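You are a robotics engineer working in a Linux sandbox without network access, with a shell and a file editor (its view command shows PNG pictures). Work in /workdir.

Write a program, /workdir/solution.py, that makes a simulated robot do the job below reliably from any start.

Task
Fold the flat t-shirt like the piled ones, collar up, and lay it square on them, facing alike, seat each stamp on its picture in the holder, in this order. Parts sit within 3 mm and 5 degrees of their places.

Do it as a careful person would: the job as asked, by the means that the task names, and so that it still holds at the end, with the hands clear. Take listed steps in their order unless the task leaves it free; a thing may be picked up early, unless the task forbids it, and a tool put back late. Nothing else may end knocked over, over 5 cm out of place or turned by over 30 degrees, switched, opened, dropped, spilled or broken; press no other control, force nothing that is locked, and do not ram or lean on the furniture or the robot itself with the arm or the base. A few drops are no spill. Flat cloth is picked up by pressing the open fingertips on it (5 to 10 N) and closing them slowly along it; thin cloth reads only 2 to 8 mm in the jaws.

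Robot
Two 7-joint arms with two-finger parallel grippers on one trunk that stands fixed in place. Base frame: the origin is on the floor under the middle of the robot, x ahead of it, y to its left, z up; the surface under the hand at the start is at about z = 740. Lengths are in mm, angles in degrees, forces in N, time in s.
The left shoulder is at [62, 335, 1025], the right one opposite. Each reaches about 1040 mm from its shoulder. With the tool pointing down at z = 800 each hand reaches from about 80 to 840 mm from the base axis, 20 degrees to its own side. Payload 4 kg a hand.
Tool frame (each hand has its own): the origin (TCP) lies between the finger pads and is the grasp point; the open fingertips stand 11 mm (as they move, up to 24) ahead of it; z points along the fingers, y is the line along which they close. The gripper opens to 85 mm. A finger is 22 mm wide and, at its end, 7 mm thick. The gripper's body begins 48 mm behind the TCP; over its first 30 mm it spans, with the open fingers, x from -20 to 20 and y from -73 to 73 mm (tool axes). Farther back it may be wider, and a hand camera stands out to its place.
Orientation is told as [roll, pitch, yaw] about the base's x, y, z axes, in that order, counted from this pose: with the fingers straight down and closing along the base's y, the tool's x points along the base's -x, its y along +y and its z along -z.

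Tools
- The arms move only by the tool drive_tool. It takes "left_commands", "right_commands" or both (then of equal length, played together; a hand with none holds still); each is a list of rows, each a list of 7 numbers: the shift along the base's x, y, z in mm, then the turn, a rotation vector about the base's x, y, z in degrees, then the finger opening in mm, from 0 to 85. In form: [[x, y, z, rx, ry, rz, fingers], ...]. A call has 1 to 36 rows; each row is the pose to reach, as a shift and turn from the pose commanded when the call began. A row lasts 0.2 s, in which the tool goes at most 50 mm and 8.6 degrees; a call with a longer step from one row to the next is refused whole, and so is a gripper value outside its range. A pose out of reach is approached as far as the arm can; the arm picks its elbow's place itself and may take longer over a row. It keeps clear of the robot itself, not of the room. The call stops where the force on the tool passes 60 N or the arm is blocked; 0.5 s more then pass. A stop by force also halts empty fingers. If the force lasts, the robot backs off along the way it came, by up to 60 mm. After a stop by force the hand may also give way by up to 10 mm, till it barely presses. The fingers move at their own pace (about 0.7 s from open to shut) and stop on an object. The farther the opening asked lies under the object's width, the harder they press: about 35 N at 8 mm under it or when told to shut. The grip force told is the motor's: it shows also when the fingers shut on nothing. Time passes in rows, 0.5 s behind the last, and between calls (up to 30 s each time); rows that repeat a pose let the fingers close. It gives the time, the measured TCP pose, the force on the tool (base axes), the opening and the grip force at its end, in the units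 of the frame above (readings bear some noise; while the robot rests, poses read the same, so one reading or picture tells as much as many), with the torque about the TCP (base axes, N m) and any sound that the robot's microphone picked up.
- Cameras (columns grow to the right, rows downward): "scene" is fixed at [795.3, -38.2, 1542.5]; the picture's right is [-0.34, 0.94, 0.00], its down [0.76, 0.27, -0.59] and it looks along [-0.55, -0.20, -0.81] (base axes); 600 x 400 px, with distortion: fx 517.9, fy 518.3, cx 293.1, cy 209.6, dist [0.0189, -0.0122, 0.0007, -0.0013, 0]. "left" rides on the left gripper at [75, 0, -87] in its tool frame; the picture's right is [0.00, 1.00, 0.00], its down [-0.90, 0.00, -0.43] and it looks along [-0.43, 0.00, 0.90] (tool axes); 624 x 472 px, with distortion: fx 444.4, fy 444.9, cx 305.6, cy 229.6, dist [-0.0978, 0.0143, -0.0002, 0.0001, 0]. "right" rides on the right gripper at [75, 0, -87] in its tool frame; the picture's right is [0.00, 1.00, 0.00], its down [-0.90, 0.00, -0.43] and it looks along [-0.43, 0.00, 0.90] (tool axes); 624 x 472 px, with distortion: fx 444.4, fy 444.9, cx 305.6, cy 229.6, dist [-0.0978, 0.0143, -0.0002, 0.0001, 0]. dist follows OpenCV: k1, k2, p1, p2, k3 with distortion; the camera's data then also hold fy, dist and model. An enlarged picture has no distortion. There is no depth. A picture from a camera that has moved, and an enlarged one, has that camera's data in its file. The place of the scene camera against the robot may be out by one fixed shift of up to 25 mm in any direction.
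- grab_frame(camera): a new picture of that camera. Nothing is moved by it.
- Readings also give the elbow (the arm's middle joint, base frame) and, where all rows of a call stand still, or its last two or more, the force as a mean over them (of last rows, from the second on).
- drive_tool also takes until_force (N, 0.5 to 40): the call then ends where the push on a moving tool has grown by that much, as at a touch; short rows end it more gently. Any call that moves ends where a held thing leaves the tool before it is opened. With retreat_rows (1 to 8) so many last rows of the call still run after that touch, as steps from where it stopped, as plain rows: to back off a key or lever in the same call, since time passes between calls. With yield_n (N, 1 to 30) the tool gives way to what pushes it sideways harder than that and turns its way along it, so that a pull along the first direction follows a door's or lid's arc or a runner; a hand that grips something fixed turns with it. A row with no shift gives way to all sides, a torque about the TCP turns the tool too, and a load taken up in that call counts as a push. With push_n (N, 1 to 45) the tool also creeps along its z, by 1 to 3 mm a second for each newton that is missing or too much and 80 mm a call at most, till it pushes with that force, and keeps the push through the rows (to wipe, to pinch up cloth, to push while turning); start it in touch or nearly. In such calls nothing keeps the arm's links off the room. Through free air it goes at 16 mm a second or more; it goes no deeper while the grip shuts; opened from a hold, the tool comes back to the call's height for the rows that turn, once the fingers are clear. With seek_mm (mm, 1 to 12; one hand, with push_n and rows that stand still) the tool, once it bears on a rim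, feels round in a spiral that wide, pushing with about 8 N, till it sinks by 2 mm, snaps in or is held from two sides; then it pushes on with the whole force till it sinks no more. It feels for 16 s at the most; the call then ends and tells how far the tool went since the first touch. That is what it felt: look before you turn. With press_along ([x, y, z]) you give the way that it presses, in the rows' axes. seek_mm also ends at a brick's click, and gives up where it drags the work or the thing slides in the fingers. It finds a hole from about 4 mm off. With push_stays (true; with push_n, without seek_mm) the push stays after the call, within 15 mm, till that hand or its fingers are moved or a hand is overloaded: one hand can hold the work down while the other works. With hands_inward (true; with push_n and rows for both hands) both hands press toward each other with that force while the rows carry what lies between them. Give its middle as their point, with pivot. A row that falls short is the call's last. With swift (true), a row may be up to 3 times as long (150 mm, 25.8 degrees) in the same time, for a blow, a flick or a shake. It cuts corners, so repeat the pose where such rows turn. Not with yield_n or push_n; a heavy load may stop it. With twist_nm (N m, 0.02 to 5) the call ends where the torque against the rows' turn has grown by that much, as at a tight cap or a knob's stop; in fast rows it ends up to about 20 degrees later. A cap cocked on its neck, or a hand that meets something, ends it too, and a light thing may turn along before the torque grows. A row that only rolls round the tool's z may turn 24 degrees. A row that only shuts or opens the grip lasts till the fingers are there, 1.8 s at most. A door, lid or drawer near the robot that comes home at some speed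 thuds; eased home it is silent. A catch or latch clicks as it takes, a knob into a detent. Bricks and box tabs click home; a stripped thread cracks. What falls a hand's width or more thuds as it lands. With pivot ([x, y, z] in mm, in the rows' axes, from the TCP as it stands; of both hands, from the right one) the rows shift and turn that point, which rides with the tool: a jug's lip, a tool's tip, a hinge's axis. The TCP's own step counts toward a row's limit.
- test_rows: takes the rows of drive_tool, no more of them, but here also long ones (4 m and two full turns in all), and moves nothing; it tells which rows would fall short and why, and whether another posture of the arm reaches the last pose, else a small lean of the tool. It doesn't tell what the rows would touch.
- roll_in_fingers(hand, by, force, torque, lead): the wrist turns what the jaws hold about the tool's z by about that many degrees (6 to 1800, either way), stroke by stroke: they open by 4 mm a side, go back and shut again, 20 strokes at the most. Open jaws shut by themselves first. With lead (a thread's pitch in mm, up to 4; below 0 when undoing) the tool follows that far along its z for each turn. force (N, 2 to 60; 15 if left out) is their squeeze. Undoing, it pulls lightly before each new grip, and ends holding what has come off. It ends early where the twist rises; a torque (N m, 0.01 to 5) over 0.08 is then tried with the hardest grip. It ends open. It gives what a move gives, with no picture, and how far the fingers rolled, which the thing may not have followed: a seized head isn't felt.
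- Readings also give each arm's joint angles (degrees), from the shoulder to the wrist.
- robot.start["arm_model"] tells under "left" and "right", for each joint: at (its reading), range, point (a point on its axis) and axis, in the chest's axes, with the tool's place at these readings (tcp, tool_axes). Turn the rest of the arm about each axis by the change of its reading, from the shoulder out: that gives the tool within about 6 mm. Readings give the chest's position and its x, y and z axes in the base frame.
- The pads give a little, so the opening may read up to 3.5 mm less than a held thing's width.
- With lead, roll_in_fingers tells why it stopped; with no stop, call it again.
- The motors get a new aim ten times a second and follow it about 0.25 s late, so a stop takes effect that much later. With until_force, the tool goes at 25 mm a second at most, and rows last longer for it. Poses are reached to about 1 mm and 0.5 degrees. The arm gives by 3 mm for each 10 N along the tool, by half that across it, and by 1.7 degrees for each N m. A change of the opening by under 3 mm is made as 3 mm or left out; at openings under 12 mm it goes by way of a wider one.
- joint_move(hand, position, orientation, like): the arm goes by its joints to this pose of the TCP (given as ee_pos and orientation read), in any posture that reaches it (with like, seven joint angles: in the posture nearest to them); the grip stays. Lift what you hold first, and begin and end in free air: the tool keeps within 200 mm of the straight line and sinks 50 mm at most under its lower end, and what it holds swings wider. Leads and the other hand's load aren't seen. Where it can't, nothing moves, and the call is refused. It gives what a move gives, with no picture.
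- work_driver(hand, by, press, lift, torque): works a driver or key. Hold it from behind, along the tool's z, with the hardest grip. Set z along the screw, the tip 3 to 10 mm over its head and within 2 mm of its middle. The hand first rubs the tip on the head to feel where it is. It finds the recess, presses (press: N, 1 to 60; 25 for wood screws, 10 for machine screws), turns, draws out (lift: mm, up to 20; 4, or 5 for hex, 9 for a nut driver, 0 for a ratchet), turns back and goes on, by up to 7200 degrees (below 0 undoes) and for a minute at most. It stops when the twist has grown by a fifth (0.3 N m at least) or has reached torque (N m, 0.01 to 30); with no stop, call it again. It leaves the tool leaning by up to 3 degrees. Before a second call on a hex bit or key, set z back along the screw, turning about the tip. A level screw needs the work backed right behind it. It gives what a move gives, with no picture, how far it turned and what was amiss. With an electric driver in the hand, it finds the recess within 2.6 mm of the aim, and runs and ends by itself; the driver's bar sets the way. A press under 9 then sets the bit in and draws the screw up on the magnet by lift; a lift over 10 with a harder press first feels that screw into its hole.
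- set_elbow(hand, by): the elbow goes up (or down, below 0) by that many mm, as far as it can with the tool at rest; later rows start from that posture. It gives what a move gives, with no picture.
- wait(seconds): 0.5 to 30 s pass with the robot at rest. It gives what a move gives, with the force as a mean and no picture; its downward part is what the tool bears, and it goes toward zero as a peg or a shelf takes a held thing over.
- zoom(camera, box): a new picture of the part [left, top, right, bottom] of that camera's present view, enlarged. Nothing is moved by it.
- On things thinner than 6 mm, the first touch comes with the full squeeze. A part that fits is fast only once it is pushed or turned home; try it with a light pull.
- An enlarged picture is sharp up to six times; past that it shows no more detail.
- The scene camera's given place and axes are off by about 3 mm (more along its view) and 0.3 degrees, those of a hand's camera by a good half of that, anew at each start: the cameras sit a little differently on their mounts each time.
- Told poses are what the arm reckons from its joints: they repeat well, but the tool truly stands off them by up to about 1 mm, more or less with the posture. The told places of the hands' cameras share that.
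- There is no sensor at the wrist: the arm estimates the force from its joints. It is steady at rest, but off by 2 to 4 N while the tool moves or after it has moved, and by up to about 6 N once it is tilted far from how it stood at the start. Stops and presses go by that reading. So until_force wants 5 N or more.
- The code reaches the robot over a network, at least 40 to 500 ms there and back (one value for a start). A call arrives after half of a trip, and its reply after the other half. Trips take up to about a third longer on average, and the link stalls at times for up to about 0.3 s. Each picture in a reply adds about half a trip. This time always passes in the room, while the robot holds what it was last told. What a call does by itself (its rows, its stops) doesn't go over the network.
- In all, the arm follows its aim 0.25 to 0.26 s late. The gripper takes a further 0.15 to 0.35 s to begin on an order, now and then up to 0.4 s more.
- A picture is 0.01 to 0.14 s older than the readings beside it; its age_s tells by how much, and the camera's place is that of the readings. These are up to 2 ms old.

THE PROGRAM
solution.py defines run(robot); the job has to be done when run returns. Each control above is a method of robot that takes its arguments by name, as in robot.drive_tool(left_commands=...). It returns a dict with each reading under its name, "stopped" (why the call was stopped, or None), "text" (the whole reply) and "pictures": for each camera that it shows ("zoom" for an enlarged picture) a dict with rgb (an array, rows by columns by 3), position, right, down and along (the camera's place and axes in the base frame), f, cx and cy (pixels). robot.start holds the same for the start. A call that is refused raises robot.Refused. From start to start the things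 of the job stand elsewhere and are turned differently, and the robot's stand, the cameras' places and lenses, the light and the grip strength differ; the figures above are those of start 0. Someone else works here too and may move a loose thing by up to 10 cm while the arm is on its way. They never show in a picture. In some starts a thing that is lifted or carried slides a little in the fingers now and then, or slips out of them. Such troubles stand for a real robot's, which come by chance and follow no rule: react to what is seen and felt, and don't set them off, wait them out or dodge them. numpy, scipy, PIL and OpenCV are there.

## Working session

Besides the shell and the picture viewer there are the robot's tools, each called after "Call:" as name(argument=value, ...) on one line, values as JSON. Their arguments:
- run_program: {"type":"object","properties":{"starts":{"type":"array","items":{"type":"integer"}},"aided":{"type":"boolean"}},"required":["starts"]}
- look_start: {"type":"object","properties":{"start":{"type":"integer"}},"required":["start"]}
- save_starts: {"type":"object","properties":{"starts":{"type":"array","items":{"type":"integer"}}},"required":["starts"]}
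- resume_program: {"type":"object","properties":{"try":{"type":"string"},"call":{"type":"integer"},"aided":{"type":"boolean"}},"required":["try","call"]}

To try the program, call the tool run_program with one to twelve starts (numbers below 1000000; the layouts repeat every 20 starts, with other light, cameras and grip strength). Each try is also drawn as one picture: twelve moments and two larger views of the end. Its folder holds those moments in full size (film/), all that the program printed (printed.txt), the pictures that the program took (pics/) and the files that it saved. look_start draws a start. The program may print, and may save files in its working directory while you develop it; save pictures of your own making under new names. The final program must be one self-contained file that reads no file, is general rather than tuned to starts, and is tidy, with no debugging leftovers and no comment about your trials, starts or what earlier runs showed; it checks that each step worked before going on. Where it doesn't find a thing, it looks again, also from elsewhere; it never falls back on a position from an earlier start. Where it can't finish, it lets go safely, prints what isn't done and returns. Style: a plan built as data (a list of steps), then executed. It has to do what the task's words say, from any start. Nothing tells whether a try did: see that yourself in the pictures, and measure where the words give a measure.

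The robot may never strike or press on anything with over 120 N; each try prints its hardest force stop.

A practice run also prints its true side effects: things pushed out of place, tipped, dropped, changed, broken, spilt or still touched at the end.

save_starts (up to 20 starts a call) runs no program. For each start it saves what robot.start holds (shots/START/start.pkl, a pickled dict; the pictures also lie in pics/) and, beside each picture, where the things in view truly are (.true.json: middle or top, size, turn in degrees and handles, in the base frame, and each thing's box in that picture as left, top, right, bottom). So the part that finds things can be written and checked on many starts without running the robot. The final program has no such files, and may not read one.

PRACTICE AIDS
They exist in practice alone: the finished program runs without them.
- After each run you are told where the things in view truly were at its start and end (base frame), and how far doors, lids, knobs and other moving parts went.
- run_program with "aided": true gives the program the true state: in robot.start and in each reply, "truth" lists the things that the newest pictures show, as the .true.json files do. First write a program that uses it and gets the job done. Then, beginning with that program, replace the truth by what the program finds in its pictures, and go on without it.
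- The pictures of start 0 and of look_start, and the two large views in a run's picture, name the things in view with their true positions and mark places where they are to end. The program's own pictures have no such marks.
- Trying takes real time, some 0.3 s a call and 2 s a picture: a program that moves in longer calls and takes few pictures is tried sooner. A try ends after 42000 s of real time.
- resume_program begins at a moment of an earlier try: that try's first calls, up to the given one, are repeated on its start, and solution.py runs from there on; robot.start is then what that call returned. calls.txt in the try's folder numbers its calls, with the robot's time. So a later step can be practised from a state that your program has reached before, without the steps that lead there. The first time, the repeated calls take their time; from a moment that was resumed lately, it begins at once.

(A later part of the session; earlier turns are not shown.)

Call:
run_program(starts=[252,253,254,255,256,257,258,259,261,262,263,265])

```text
start 252: the program ran to its end; ended at 295 s after 162 calls; force stops 0; side effects: none; picture: runs/034_start252/film.png
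truly, at the start (base frame, mm): stamped yellow t-shirt middle [512.0, 135.0, 742.0], its own corners (two of the hem, then the upper outer ends) [[293.0, 317.0, 742.0], [270.0, -15.0, 742.0], [609.0, -125.0, 743.0], [644.0, 378.0, 743.0]], the middle of its top edge [714.0, 121.0, 742.0], 100% lying open; wooden coffee stamp middle [267.0, -190.0, 749.0], turned -83.0 degrees; wooden cup stamp middle [365.0, -167.0, 749.0], turned -82.0 degrees; wooden steam stamp middle [444.0, -188.0, 749.0], turned -104.0 degrees; folded yellow t-shirt middle [363.0, -362.0, 771.0], turned -90.0 degrees; blue stamp holder middle [560.0, -350.0, 747.0], turned -90.0 degrees; folded yellow t-shirt middle [373.0, -359.0, 750.0], turned -93.0 degrees; brown ink cube middle [670.0, -400.0, 749.0], turned -90.0 degrees
truly, at the end (base frame, mm): stamped yellow t-shirt middle [360.0, -362.0, 796.0], its own corners (two of the hem, then the upper outer ends) [[462.0, -352.0, 792.0], [465.0, -389.0, 792.0], [395.0, -293.0, 795.0], [383.0, -406.0, 799.0]], the middle of its top edge [473.0, -369.0, 789.0], 25% lying open; wooden coffee stamp middle [560.0, -350.0, 757.0], turned -89.0 degrees; wooden cup stamp middle [561.0, -412.0, 757.0], turned -90.0 degrees; wooden steam stamp middle [559.0, -288.0, 757.0], turned -90.0 degrees; folded yellow t-shirt middle [363.0, -362.0, 771.0], turned -90.0 degrees; folded yellow t-shirt middle [373.0, -359.0, 750.0], turned -93.0 degrees; blue stamp holder middle [560.0, -350.0, 747.0], turned -90.0 degrees; brown ink cube middle [670.0, -400.0, 749.0], turned -90.0 degrees
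done: find the pile and the shirt
done: fold the shirt's left side under
done: fold the shirt's right side under
done: fold the shirt in half onto the pile
laid shirt: edges within 8 mm and size within 7 mm of the pile's, collar 2 mm off its middle
done: check the shirt on the pile
done: take the left hand aside
done: read the pictures in the holder
done: find the stamps
trying again: the fingers missed the stamp
done: seat the stamp of the right pocket
done: seat the stamp of the middle pocket
done: seat the stamp of the left pocket
done: check the stamps in the holder
done: take the hands clear

start 253: the program ran to its end; ended at 268 s after 136 calls; force stops 0; side effects: none; picture: runs/034_start253/film.png
truly, at the start (base frame, mm): stamped yellow t-shirt middle [518.0, 137.0, 742.0], its own corners (two of the hem, then the upper outer ends) [[276.0, 287.0, 742.0], [299.0, -45.0, 742.0], [650.0, -106.0, 743.0], [615.0, 397.0, 743.0]], the middle of its top edge [720.0, 152.0, 742.0], 100% lying open; wooden coffee stamp middle [268.0, -141.0, 749.0], turned -85.0 degrees; wooden cup stamp middle [347.0, -145.0, 749.0], turned -64.0 degrees; wooden steam stamp middle [473.0, -170.0, 749.0], turned -89.0 degrees; blue stamp holder middle [560.0, -350.0, 747.0], turned -90.0 degrees; folded yellow t-shirt middle [352.0, -358.0, 771.0], turned -91.0 degrees; folded yellow t-shirt middle [362.0, -356.0, 750.0], turned -94.0 degrees; brown ink cube middle [670.0, -400.0, 749.0], turned -90.0 degrees
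truly, at the end (base frame, mm): stamped yellow t-shirt middle [345.0, -360.0, 795.0], its own corners (two of the hem, then the upper outer ends) [[453.0, -295.0, 790.0], [447.0, -396.0, 788.0], [413.0, -322.0, 798.0], [382.0, -369.0, 791.0]], the middle of its top edge [453.0, -365.0, 787.0], 28% lying open; wooden coffee stamp middle [560.0, -350.0, 757.0], turned -90.0 degrees; wooden cup stamp middle [560.0, -412.0, 757.0], turned -90.0 degrees; wooden steam stamp middle [561.0, -288.0, 757.0], turned -90.0 degrees; folded yellow t-shirt middle [352.0, -358.0, 771.0], turned -91.0 degrees; folded yellow t-shirt middle [362.0, -356.0, 750.0], turned -94.0 degrees; blue stamp holder middle [560.0, -350.0, 747.0], turned -90.0 degrees; brown ink cube middle [670.0, -400.0, 749.0], turned -90.0 degrees
done: find the pile and the shirt
done: fold the shirt's left side under
done: fold the shirt's right side under
done: fold the shirt in half onto the pile
laid shirt: edges within 12 mm and size within 22 mm of the pile's, collar 5 mm off its middle
done: check the shirt on the pile
done: take the left hand aside
done: read the pictures in the holder
done: find the stamps
done: seat the stamp of the right pocket
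done: seat the stamp of the middle pocket
done: seat the stamp of the left pocket
done: check the stamps in the holder
done: take the hands clear

start 254: the program ran to its end; ended at 332 s after 171 calls; force stops 0; side effects: none; picture: runs/034_start254/film.png
truly, at the start (base frame, mm): stamped yellow t-shirt middle [481.0, 70.0, 742.0], its own corners (two of the hem, then the upper outer ends) [[249.0, 237.0, 742.0], [250.0, -96.0, 742.0], [596.0, -182.0, 743.0], [596.0, 323.0, 743.0]], the middle of its top edge [684.0, 70.0, 742.0], 100% lying open; wooden coffee stamp middle [285.0, -183.0, 749.0], turned -100.0 degrees; wooden cup stamp middle [355.0, -182.0, 749.0], turned -99.0 degrees; wooden steam stamp middle [433.0, -148.0, 749.0], turned -110.0 degrees; folded yellow t-shirt middle [349.0, -344.0, 771.0], turned -90.0 degrees; folded yellow t-shirt middle [359.0, -340.0, 750.0], turned -92.0 degrees; blue stamp holder middle [560.0, -350.0, 747.0], turned -90.0 degrees; brown ink cube middle [670.0, -400.0, 749.0], turned -90.0 degrees
truly, at the end (base frame, mm): stamped yellow t-shirt middle [349.0, -343.0, 794.0], its own corners (two of the hem, then the upper outer ends) [[451.0, -307.0, 789.0], [445.0, -354.0, 792.0], [408.0, -286.0, 806.0], [388.0, -343.0, 786.0]], the middle of its top edge [460.0, -355.0, 785.0], 27% lying open; wooden coffee stamp middle [561.0, -350.0, 757.0], turned -90.0 degrees; wooden cup stamp middle [561.0, -411.0, 757.0], turned -90.0 degrees; wooden steam stamp middle [561.0, -287.0, 757.0], turned -90.0 degrees; folded yellow t-shirt middle [349.0, -344.0, 771.0], turned -90.0 degrees; folded yellow t-shirt middle [359.0, -340.0, 750.0], turned -92.0 degrees; blue stamp holder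 middle [560.0, -350.0, 747.0], turned -90.0 degrees; brown ink cube middle [670.0, -400.0, 749.0], turned -90.0 degrees
done: find the pile and the shirt
done: fold the shirt's left side under
done: fold the shirt's right side under
done: fold the shirt in half onto the pile
laid shirt: edges within 10 mm and size within 12 mm of the pile's, collar 9 mm off its middle
done: check the shirt on the pile
done: take the left hand aside
done: read the pictures in the holder
done: find the stamps
done: seat the stamp of the right pocket
trying again: the fingers missed the stamp
done: seat the stamp of the middle pocket
trying again: a move ended early: stopped in row 7 (right hand): the held thing left the tool; the commanded pose is now the measured one
done: seat the stamp of the left pocket
done: check the stamps in the holder
done: take the hands clear

start 255: the program ran to its end; ended at 303 s after 153 calls; force stops 0; side effects: none; picture: runs/034_start255/film.png
truly, at the start (base frame, mm): stamped yellow t-shirt middle [465.0, 82.0, 742.0], its own corners (two of the hem, then the upper outer ends) [[219.0, 226.0, 742.0], [250.0, -105.0, 742.0], [601.0, -159.0, 743.0], [556.0, 343.0, 743.0]], the middle of its top edge [667.0, 100.0, 742.0], 100% lying open; wooden coffee stamp middle [256.0, -214.0, 749.0], turned -87.0 degrees; wooden cup stamp middle [361.0, -210.0, 749.0], turned -103.0 degrees; wooden steam stamp middle [461.0, -181.0, 749.0], turned -89.0 degrees; blue stamp holder middle [560.0, -400.0, 747.0], turned -90.0 degrees; folded yellow t-shirt middle [365.0, -405.0, 771.0], turned -89.0 degrees; folded yellow t-shirt middle [375.0, -400.0, 750.0], turned -91.0 degrees; brown ink cube middle [670.0, -450.0, 749.0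], turned -90.0 degrees
truly, at the end (base frame, mm): stamped yellow t-shirt middle [362.0, -410.0, 793.0], its own corners (two of the hem, then the upper outer ends) [[461.0, -346.0, 790.0], [469.0, -435.0, 791.0], [408.0, -344.0, 795.0], [418.0, -421.0, 788.0]], the middle of its top edge [474.0, -431.0, 791.0], 27% lying open; wooden coffee stamp middle [560.0, -400.0, 757.0], turned -89.0 degrees; wooden cup stamp middle [560.0, -462.0, 757.0], turned -90.0 degrees; wooden steam stamp middle [559.0, -338.0, 757.0], turned -90.0 degrees; folded yellow t-shirt middle [365.0, -405.0, 771.0], turned -89.0 degrees; folded yellow t-shirt middle [375.0, -400.0, 750.0], turned -91.0 degrees; blue stamp holder middle [560.0, -400.0, 747.0], turned -90.0 degrees; brown ink cube middle [670.0, -450.0, 749.0], turned -90.0 degrees
done: find the pile and the shirt
done: fold the shirt's left side under
done: fold the shirt's right side under
done: fold the shirt in half onto the pile
laid shirt: edges within 20 mm and size within 24 mm of the pile's, collar 20 mm off its middle
done: check the shirt on the pile
done: take the left hand aside
done: read the pictures in the holder
done: find the stamps
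done: seat the stamp of the right pocket
done: seat the stamp of the middle pocket
done: seat the stamp of the left pocket
done: check the stamps in the holder
done: take the hands clear

start 256: the program ran to its end; ended at 461 s after 213 calls; force stops 0; side effects: none; picture: runs/034_start256/film.png
truly, at the start (base frame, mm): stamped yellow t-shirt middle [518.0, 141.0, 742.0], its own corners (two of the hem, then the upper outer ends) [[290.0, 311.0, 742.0], [284.0, -21.0, 742.0], [628.0, -113.0, 743.0], [637.0, 391.0, 743.0]], the middle of its top edge [721.0, 137.0, 742.0], 100% lying open; wooden coffee stamp middle [311.0, -168.0, 749.0], turned -76.0 degrees; wooden cup stamp middle [397.0, -143.0, 749.0], turned -69.0 degrees; wooden steam stamp middle [515.0, -126.0, 749.0], turned -93.0 degrees; folded yellow t-shirt middle [396.0, -346.0, 771.0], turned -88.0 degrees; folded yellow t-shirt middle [406.0, -342.0, 750.0], turned -91.0 degrees; blue stamp holder middle [610.0, -350.0, 747.0], turned -90.0 degrees; brown ink cube middle [720.0, -400.0, 749.0], turned -90.0 degrees
truly, at the end (base frame, mm): stamped yellow t-shirt middle [397.0, -342.0, 795.0], its own corners (two of the hem, then the upper outer ends) [[491.0, -241.0, 792.0], [495.0, -360.0, 795.0], [455.0, -295.0, 791.0], [425.0, -361.0, 795.0]], the middle of its top edge [510.0, -347.0, 787.0], 27% lying open; wooden coffee stamp middle [610.0, -350.0, 757.0], turned -90.0 degrees; wooden cup stamp middle [611.0, -412.0, 757.0], turned -90.0 degrees; wooden steam stamp middle [611.0, -289.0, 757.0], turned -90.0 degrees; folded yellow t-shirt middle [396.0, -346.0, 771.0], turned -88.0 degrees; folded yellow t-shirt middle [406.0, -342.0, 750.0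], turned -91.0 degrees; blue stamp holder middle [610.0, -350.0, 747.0], turned -90.0 degrees; brown ink cube middle [720.0, -400.0, 749.0], turned -90.0 degrees
done: find the pile and the shirt
done: fold the shirt's left side under
done: fold the shirt's right side under
done: fold the shirt in half onto the pile
laid shirt: edges within 14 mm and size within 24 mm of the pile's, collar 10 mm off its middle
done: check the shirt on the pile
done: take the left hand aside
done: read the pictures in the holder
done: find the stamps
trying again: a move ended early: stopped in row 14 (right hand): the held thing left the tool; the commanded pose is now the measured one
done: seat the stamp of the right pocket
trying again: a move ended early: stopped in row 6 (right hand): the held thing left the tool; the commanded pose is now the measured one
done: seat the stamp of the middle pocket
trying again: the fingers missed the stamp
done: seat the stamp of the left pocket
done: check the stamps in the holder
done: take the hands clear

start 257: the program ran to its end; ended at 304 s after 134 calls; force stops 0; side effects: none; picture: runs/034_start257/film.png
truly, at the start (base frame, mm): stamped yellow t-shirt middle [539.0, 114.0, 742.0], its own corners (two of the hem, then the upper outer ends) [[306.0, 279.0, 742.0], [309.0, -54.0, 742.0], [656.0, -137.0, 743.0], [652.0, 367.0, 743.0]], the middle of its top edge [742.0, 115.0, 742.0], 100% lying open; wooden coffee stamp middle [343.0, -136.0, 749.0], turned -94.0 degrees; wooden cup stamp middle [422.0, -149.0, 749.0], turned -99.0 degrees; wooden steam stamp middle [521.0, -195.0, 749.0], turned -83.0 degrees; folded yellow t-shirt middle [465.0, -352.0, 771.0], turned -91.0 degrees; folded yellow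 t-shirt middle [475.0, -350.0, 750.0], turned -94.0 degrees; blue stamp holder middle [660.0, -350.0, 747.0], turned -90.0 degrees; brown ink cube middle [770.0, -400.0, 749.0], turned -90.0 degrees
truly, at the end (base frame, mm): stamped yellow t-shirt middle [466.0, -355.0, 795.0], its own corners (two of the hem, then the upper outer ends) [[567.0, -311.0, 785.0], [566.0, -380.0, 791.0], [542.0, -315.0, 790.0], [498.0, -395.0, 792.0]], the middle of its top edge [578.0, -359.0, 784.0], 27% lying open; wooden coffee stamp middle [659.0, -350.0, 757.0], turned -90.0 degrees; wooden cup stamp middle [660.0, -412.0, 757.0], turned -91.0 degrees; wooden steam stamp middle [660.0, -288.0, 757.0], turned -90.0 degrees; folded yellow t-shirt middle [465.0, -352.0, 771.0], turned -91.0 degrees; folded yellow t-shirt middle [475.0, -350.0, 750.0], turned -94.0 degrees; blue stamp holder middle [660.0, -350.0, 747.0], turned -90.0 degrees
done: find the pile and the shirt
done: fold the shirt's left side under
done: fold the shirt's right side under
done: fold the shirt in half onto the pile
laid shirt: edges within 20 mm and size within 25 mm of the pile's, collar 7 mm off its middle
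done: check the shirt on the pile
done: take the left hand aside
done: read the pictures in the holder
done: find the stamps
done: seat the stamp of the right pocket
done: seat the stamp of the middle pocket
done: seat the stamp of the left pocket
done: check the stamps in the holder
done: take the hands clear

start 258: the program ran to its end; ended at 294 s after 143 calls; force stops 0; side effects: none; picture: runs/034_start258/film.png
truly, at the start (base frame, mm): stamped yellow t-shirt middle [493.0, 132.0, 742.0], its own corners (two of the hem, then the upper outer ends) [[257.0, 292.0, 742.0], [266.0, -41.0, 742.0], [615.0, -117.0, 743.0], [601.0, 388.0, 743.0]], the middle of its top edge [696.0, 138.0, 742.0], 100% lying open; wooden coffee stamp middle [252.0, -192.0, 749.0], turned -86.0 degrees; wooden cup stamp middle [333.0, -161.0, 749.0], turned -97.0 degrees; wooden steam stamp middle [419.0, -169.0, 749.0], turned -104.0 degrees; folded yellow t-shirt middle [353.0, -362.0, 771.0], turned -90.0 degrees; folded yellow t-shirt middle [363.0, -358.0, 750.0], turned -92.0 degrees; blue stamp holder middle [560.0, -350.0, 747.0], turned -90.0 degrees; brown ink cube middle [670.0, -400.0, 749.0], turned -90.0 degrees
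truly, at the end (base frame, mm): stamped yellow t-shirt middle [345.0, -366.0, 795.0], its own corners (two of the hem, then the upper outer ends) [[453.0, -346.0, 791.0], [458.0, -389.0, 793.0], [369.0, -297.0, 793.0], [366.0, -414.0, 791.0]], the middle of its top edge [455.0, -371.0, 795.0], 25% lying open; wooden coffee stamp middle [561.0, -350.0, 757.0], turned -90.0 degrees; wooden cup stamp middle [560.0, -412.0, 757.0], turned -90.0 degrees; wooden steam stamp middle [561.0, -289.0, 757.0], turned -90.0 degrees; folded yellow t-shirt middle [353.0, -362.0, 771.0], turned -90.0 degrees; folded yellow t-shirt middle [363.0, -358.0, 750.0], turned -92.0 degrees; blue stamp holder middle [560.0, -350.0, 747.0], turned -90.0 degrees; brown ink cube middle [670.0, -400.0, 749.0], turned -90.0 degrees
done: find the pile and the shirt
done: fold the shirt's left side under
done: fold the shirt's right side under
done: fold the shirt in half onto the pile
laid shirt: edges within 3 mm and size within 1 mm of the pile's, collar 4 mm off its middle
done: check the shirt on the pile
done: take the left hand aside
done: read the pictures in the holder
done: find the stamps
done: seat the stamp of the right pocket
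done: seat the stamp of the middle pocket
done: seat the stamp of the left pocket
done: check the stamps in the holder
done: take the hands clear

start 259: the program ran to its end; ended at 266 s after 143 calls; force stops 0; side effects: none; picture: runs/034_start259/film.png
truly, at the start (base frame, mm): stamped yellow t-shirt middle [471.0, 115.0, 742.0], its own corners (two of the hem, then the upper outer ends) [[244.0, 288.0, 742.0], [235.0, -45.0, 742.0], [578.0, -140.0, 743.0], [593.0, 364.0, 743.0]], the middle of its top edge [674.0, 109.0, 742.0], 100% lying open; wooden coffee stamp middle [253.0, -174.0, 749.0], turned -66.0 degrees; wooden cup stamp middle [338.0, -180.0, 749.0], turned -101.0 degrees; wooden steam stamp middle [414.0, -152.0, 749.0], turned -85.0 degrees; folded yellow t-shirt middle [363.0, -350.0, 771.0], turned -93.0 degrees; folded yellow t-shirt middle [373.0, -350.0, 750.0], turned -95.0 degrees; blue stamp holder middle [560.0, -350.0, 747.0], turned -90.0 degrees; brown ink cube middle [670.0, -400.0, 749.0], turned -90.0 degrees
truly, at the end (base frame, mm): stamped yellow t-shirt middle [357.0, -354.0, 797.0], its own corners (two of the hem, then the upper outer ends) [[471.0, -318.0, 787.0], [458.0, -386.0, 788.0], [393.0, -286.0, 799.0], [383.0, -401.0, 797.0]], the middle of its top edge [467.0, -365.0, 783.0], 25% lying open; wooden coffee stamp middle [561.0, -351.0, 757.0], turned -90.0 degrees; wooden cup stamp middle [559.0, -412.0, 757.0], turned -90.0 degrees; wooden steam stamp middle [560.0, -289.0, 757.0], turned -90.0 degrees; folded yellow t-shirt middle [363.0, -350.0, 771.0], turned -93.0 degrees; folded yellow t-shirt middle [373.0, -350.0, 750.0], turned -95.0 degrees; blue stamp holder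 middle [560.0, -350.0, 747.0], turned -90.0 degrees; brown ink cube middle [670.0, -400.0, 749.0], turned -90.0 degrees
done: find the pile and the shirt
done: fold the shirt's left side under
done: fold the shirt's right side under
done: fold the shirt in half onto the pile
laid shirt: edges within 5 mm and size within 9 mm of the pile's, collar 5 mm off its middle
done: check the shirt on the pile
done: take the left hand aside
done: read the pictures in the holder
done: find the stamps
done: seat the stamp of the right pocket
done: seat the stamp of the middle pocket
done: seat the stamp of the left pocket
done: check the stamps in the holder
done: take the hands clear

start 261: the program ran to its end; ended at 248 s after 143 calls; force stops 0; side effects: none; picture: runs/034_start261/film.png
truly, at the start (base frame, mm): stamped yellow t-shirt middle [474.0, 112.0, 742.0], its own corners (two of the hem, then the upper outer ends) [[244.0, 281.0, 742.0], [241.0, -52.0, 742.0], [587.0, -141.0, 743.0], [591.0, 363.0, 743.0]], the middle of its top edge [677.0, 110.0, 742.0], 100% lying open; wooden coffee stamp middle [253.0, -170.0, 749.0], turned -78.0 degrees; wooden cup stamp middle [351.0, -132.0, 749.0], turned -97.0 degrees; wooden steam stamp middle [457.0, -132.0, 749.0], turned -97.0 degrees; blue stamp holder middle [560.0, -350.0, 747.0], turned -90.0 degrees; folded yellow t-shirt middle [344.0, -342.0, 771.0], turned -89.0 degrees; folded yellow t-shirt middle [354.0, -338.0, 750.0], turned -92.0 degrees; brown ink cube middle [670.0, -400.0, 749.0], turned -90.0 degrees
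truly, at the end (base frame, mm): stamped yellow t-shirt middle [345.0, -340.0, 796.0], its own corners (two of the hem, then the upper outer ends) [[444.0, -283.0, 787.0], [448.0, -363.0, 788.0], [390.0, -290.0, 798.0], [377.0, -371.0, 791.0]], the middle of its top edge [456.0, -342.0, 784.0], 26% lying open; wooden coffee stamp middle [560.0, -350.0, 757.0], turned -90.0 degrees; wooden cup stamp middle [559.0, -412.0, 757.0], turned -90.0 degrees; wooden steam stamp middle [560.0, -287.0, 757.0], turned -90.0 degrees; folded yellow t-shirt middle [344.0, -342.0, 771.0], turned -89.0 degrees; folded yellow t-shirt middle [354.0, -338.0, 750.0], turned -92.0 degrees; blue stamp holder middle [560.0, -350.0, 747.0], turned -90.0 degrees; brown ink cube middle [670.0, -400.0, 749.0], turned -90.0 degrees
done: find the pile and the shirt
done: fold the shirt's left side under
done: fold the shirt's right side under
done: fold the shirt in half onto the pile
laid shirt: edges within 13 mm and size within 16 mm of the pile's, collar 4 mm off its middle
done: check the shirt on the pile
done: take the left hand aside
done: read the pictures in the holder
done: find the stamps
done: seat the stamp of the right pocket
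done: seat the stamp of the middle pocket
done: seat the stamp of the left pocket
done: check the stamps in the holder
done: take the hands clear

start 262: the program ran to its end; ended at 243 s after 143 calls; force stops 0; side effects: none; picture: runs/034_start262/film.png
truly, at the start (base frame, mm): stamped yellow t-shirt middle [481.0, 70.0, 742.0], its own corners (two of the hem, then the upper outer ends) [[249.0, 237.0, 742.0], [250.0, -96.0, 742.0], [596.0, -182.0, 743.0], [596.0, 323.0, 743.0]], the middle of its top edge [684.0, 70.0, 742.0], 100% lying open; wooden coffee stamp middle [276.0, -163.0, 749.0], turned -91.0 degrees; wooden cup stamp middle [361.0, -182.0, 749.0], turned -90.0 degrees; wooden steam stamp middle [466.0, -166.0, 749.0], turned -100.0 degrees; blue stamp holder middle [560.0, -350.0, 747.0], turned -90.0 degrees; folded yellow t-shirt middle [359.0, -340.0, 771.0], turned -97.0 degrees; folded yellow t-shirt middle [369.0, -344.0, 750.0], turned -100.0 degrees; brown ink cube middle [670.0, -400.0, 749.0], turned -90.0 degrees
truly, at the end (base frame, mm): stamped yellow t-shirt middle [361.0, -344.0, 796.0], its own corners (two of the hem, then the upper outer ends) [[466.0, -285.0, 787.0], [451.0, -374.0, 791.0], [408.0, -291.0, 797.0], [400.0, -367.0, 790.0]], the middle of its top edge [467.0, -384.0, 782.0], 27% lying open; wooden coffee stamp middle [560.0, -351.0, 757.0], turned -90.0 degrees; wooden cup stamp middle [560.0, -412.0, 757.0], turned -90.0 degrees; wooden steam stamp middle [559.0, -288.0, 757.0], turned -89.0 degrees; folded yellow t-shirt middle [359.0, -340.0, 771.0], turned -97.0 degrees; folded yellow t-shirt middle [369.0, -344.0, 750.0], turned -100.0 degrees; blue stamp holder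 middle [560.0, -350.0, 747.0], turned -90.0 degrees; brown ink cube middle [670.0, -400.0, 749.0], turned -90.0 degrees
done: find the pile and the shirt
done: fold the shirt's left side under
done: fold the shirt's right side under
done: fold the shirt in half onto the pile
laid shirt: edges within 15 mm and size within 22 mm of the pile's, collar 22 mm off its middle
done: check the shirt on the pile
done: take the left hand aside
done: read the pictures in the holder
done: find the stamps
done: seat the stamp of the right pocket
done: seat the stamp of the middle pocket
done: seat the stamp of the left pocket
done: check the stamps in the holder
done: take the hands clear

start 263: the program ran to its end; ended at 240 s after 136 calls; force stops 0; side effects: none; picture: runs/034_start263/film.png
truly, at the start (base frame, mm): stamped yellow t-shirt middle [618.0, 115.0, 742.0], its own corners (two of the hem, then the upper outer ends) [[382.0, 276.0, 742.0], [391.0, -57.0, 742.0], [739.0, -134.0, 742.0], [726.0, 370.0, 743.0]], the middle of its top edge [821.0, 120.0, 742.0], 100% lying open; wooden coffee stamp middle [372.0, -184.0, 749.0], turned -123.0 degrees; wooden cup stamp middle [460.0, -173.0, 749.0], turned -107.0 degrees; wooden steam stamp middle [550.0, -175.0, 749.0], turned -62.0 degrees; folded yellow t-shirt middle [465.0, -355.0, 771.0], turned -89.0 degrees; folded yellow t-shirt middle [475.0, -351.0, 750.0], turned -91.0 degrees; blue stamp holder middle [660.0, -350.0, 747.0], turned -90.0 degrees; brown ink cube middle [770.0, -400.0, 749.0], turned -90.0 degrees
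truly, at the end (base frame, mm): stamped yellow t-shirt middle [461.0, -354.0, 796.0], its own corners (two of the hem, then the upper outer ends) [[565.0, -335.0, 788.0], [565.0, -382.0, 795.0], [501.0, -280.0, 800.0], [497.0, -402.0, 793.0]], the middle of its top edge [573.0, -355.0, 788.0], 25% lying open; wooden coffee stamp middle [660.0, -351.0, 757.0], turned -91.0 degrees; wooden cup stamp middle [661.0, -412.0, 757.0], turned -90.0 degrees; wooden steam stamp middle [660.0, -288.0, 757.0], turned -90.0 degrees; folded yellow t-shirt middle [465.0, -355.0, 771.0], turned -89.0 degrees; folded yellow t-shirt middle [475.0, -351.0, 750.0], turned -91.0 degrees; blue stamp holder middle [661.0, -350.0, 747.0], turned -90.0 degrees
done: find the pile and the shirt
done: fold the shirt's left side under
done: fold the shirt's right side under
done: fold the shirt in half onto the pile
laid shirt: edges within 10 mm and size within 10 mm of the pile's, collar 0 mm off its middle
done: check the shirt on the pile
done: take the left hand aside
done: read the pictures in the holder
done: find the stamps
done: seat the stamp of the right pocket
done: seat the stamp of the middle pocket
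done: seat the stamp of the left pocket
done: check the stamps in the holder
done: take the hands clear

start 265: the program ran to its end; ended at 283 s after 143 calls; force stops 0; side effects: none; picture: runs/034_start265/film.png
truly, at the start (base frame, mm): stamped yellow t-shirt middle [481.0, 70.0, 742.0], its own corners (two of the hem, then the upper outer ends) [[249.0, 237.0, 742.0], [250.0, -96.0, 742.0], [596.0, -182.0, 743.0], [596.0, 323.0, 743.0]], the middle of its top edge [684.0, 70.0, 742.0], 100% lying open; wooden coffee stamp middle [275.0, -162.0, 749.0], turned -122.0 degrees; wooden cup stamp middle [366.0, -188.0, 749.0], turned -78.0 degrees; wooden steam stamp middle [437.0, -157.0, 749.0], turned -69.0 degrees; folded yellow t-shirt middle [346.0, -345.0, 771.0], turned -92.0 degrees; folded yellow t-shirt middle [356.0, -344.0, 750.0], turned -95.0 degrees; blue stamp holder middle [560.0, -350.0, 747.0], turned -90.0 degrees; brown ink cube middle [670.0, -400.0, 749.0], turned -90.0 degrees
truly, at the end (base frame, mm): stamped yellow t-shirt middle [342.0, -348.0, 796.0], its own corners (two of the hem, then the upper outer ends) [[448.0, -304.0, 788.0], [446.0, -383.0, 788.0], [392.0, -306.0, 803.0], [367.0, -358.0, 786.0]], the middle of its top edge [447.0, -357.0, 785.0], 26% lying open; wooden coffee stamp middle [560.0, -350.0, 757.0], turned -90.0 degrees; wooden cup stamp middle [560.0, -412.0, 757.0], turned -90.0 degrees; wooden steam stamp middle [561.0, -288.0, 757.0], turned -90.0 degrees; folded yellow t-shirt middle [346.0, -345.0, 771.0], turned -92.0 degrees; folded yellow t-shirt middle [356.0, -344.0, 750.0], turned -95.0 degrees; blue stamp holder middle [560.0, -350.0, 747.0], turned -90.0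 degrees; brown ink cube middle [670.0, -400.0, 749.0], turned -90.0 degrees
done: find the pile and the shirt
done: fold the shirt's left side under
done: fold the shirt's right side under
done: fold the shirt in half onto the pile
laid shirt: edges within 8 mm and size within 6 mm of the pile's, collar 2 mm off its middle
done: check the shirt on the pile
done: take the left hand aside
done: read the pictures in the holder
done: find the stamps
done: seat the stamp of the right pocket
done: seat the stamp of the middle pocket
done: seat the stamp of the left pocket
done: check the stamps in the holder
done: take the hands clear
```

```bash
cd /workdir; python3 dev/ev2.py 034 4 && python3 dev/st4.py 034 | cut -c1-24,58-
```

```text
034_start252 pile 225x184 laid u -1..233 v -93..88 size 233x181 w [162. 171. 178. 180.] ang -2.0
034_start253 pile 224x183 laid u -3..230 v -104..101 size 233x205 w [171. 188. 196. 201.] ang 1.6
034_start254 pile 225x183 laid u 2..235 v -100..95 size 233x195 w [170. 179. 185. 192.] ang -0.4
034_start255 pile 225x186 laid u -2..230 v -113..97 size 232x210 w [181. 187. 196. 207.] ang -2.4
034_start256 pile 225x184 laid u 3..237 v -102..106 size 234x208 w [168. 177. 198. 206.] ang 1.0
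034_start257 pile 224x183 laid u 1..239 v -112..96 size 238x208 w [168. 175. 185. 204.] ang -3.3
034_start258 pile 224x183 laid u 1..224 v -94..88 size 224x182 w [168. 177. 179. 181.] ang -0.4
034_start259 pile 227x185 laid u -4..232 v -95..89 size 236x184 w [163. 176. 182. 182.] ang -1.7
034_start261 pile 224x182 laid u -5..237 v -96..97 size 242x192 w [165. 173. 186. 192.] ang 1.0
034_start262 pile 224x184 laid u 5..234 v -107..99 size 229x206 w [170. 182. 195. 205.] ang -1.1
034_start263 pile 224x183 laid u -1..234 v -92..89 size 235x182 w [160. 169. 174. 180.] ang -1.5
034_start265 pile 226x184 laid u -3..230 v -100..88 size 232x188 w [175. 183. 187. 185.] ang -0.6
034_252  1: L  82  84  8L  88  86  84 R -76 -77 -76 sh -21 a -0.5 | W 163 161
034_253  1: L  79  81  8L 101  99  99 R -84 -83 -80 sh -19 a -0.8 | W 181 179
034_254  1: L  88  92  9L  99 101  98 R -74 -77 -77 sh -17 a -0.4 | W 178 175
034_255  1: L  87  89  8L 103 101  97 R -73 -72 -70 sh -22 a  0.9 | W 173 168
034_256  1: L  84  86  8L  83  79  90 R -100 -95 -86 sh -15 a -3.9 | W 175 176
034_257  1: L  81  81  8L  86  86  86 R -79 -80 -77 sh -19 a -0.9 | W 166 163
034_258  1: L  86  87  8L  89  88  89 R -83 -80 -79 sh -18 a -1.5 | W 167 168
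034_259  1: L  86  87  8L  86  85  84 R -83 -79 -77 sh -19 a -0.8 | W 164 161
034_261  1: L  88  87  8L  86  85  86 R -89 -90 -84 sh -11 a -1.5 | W 175 170
034_262  1: L  84  85  8L  98  95  97 R -79 -76 -74 sh -23 a -1.2 | W 170 170
034_263  1: L  84  85  8L  83  80  81 R -88 -86 -83 sh -17 a -1.4 | W 166 164
034_265  1: L  91  92  8L  99  97  87 R -80 -80 -78 sh -15 a -0.8 | W 177 166
[  85.    86.3   85.5 -1  90.1   89.9  -82.3  -81.1  -78.5  -17.9   -1.1  171.2  168.5]
[3.2 3.4 3.1 3.6 3.3 2.61.1 5.8 5.8]
```

View /workdir/dev/m.jpg

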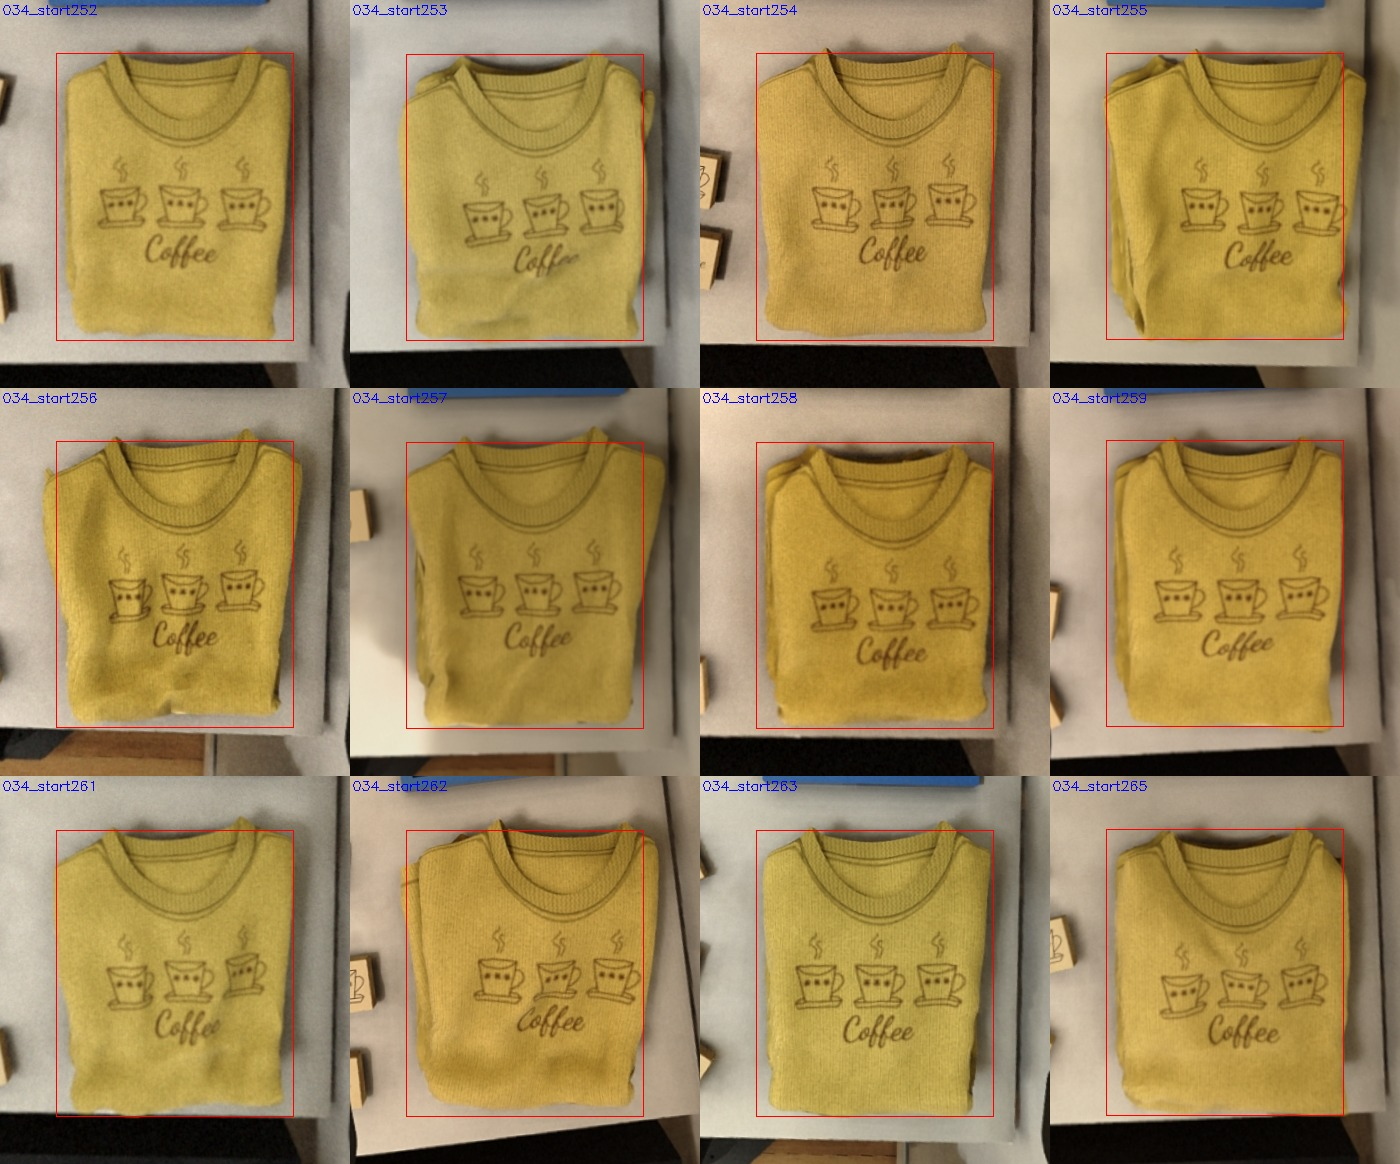

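```bash
cd /workdir && cmp solution.py dev/clean_034.txt && wc -l src/*.py solution.py && cat build.sh
```

```text
   289 src/a_base.py
   285 src/b_cloth.py
   590 src/c_stamps.py
    50 src/z_plan.py
  1202 solution.py
  2416 total
#!/bin/sh
# no args = clean final build (LOG lines stripped); args = dev tails
cd /workdir
if [ $# -eq 0 ]; then cat src/*.py | grep -v '^ *LOG(' > solution.py; else cat src/*.py > solution.py; fi
for f in "$@"; do cat dev/$f >> solution.py; done; python3 -m py_compile solution.py
```

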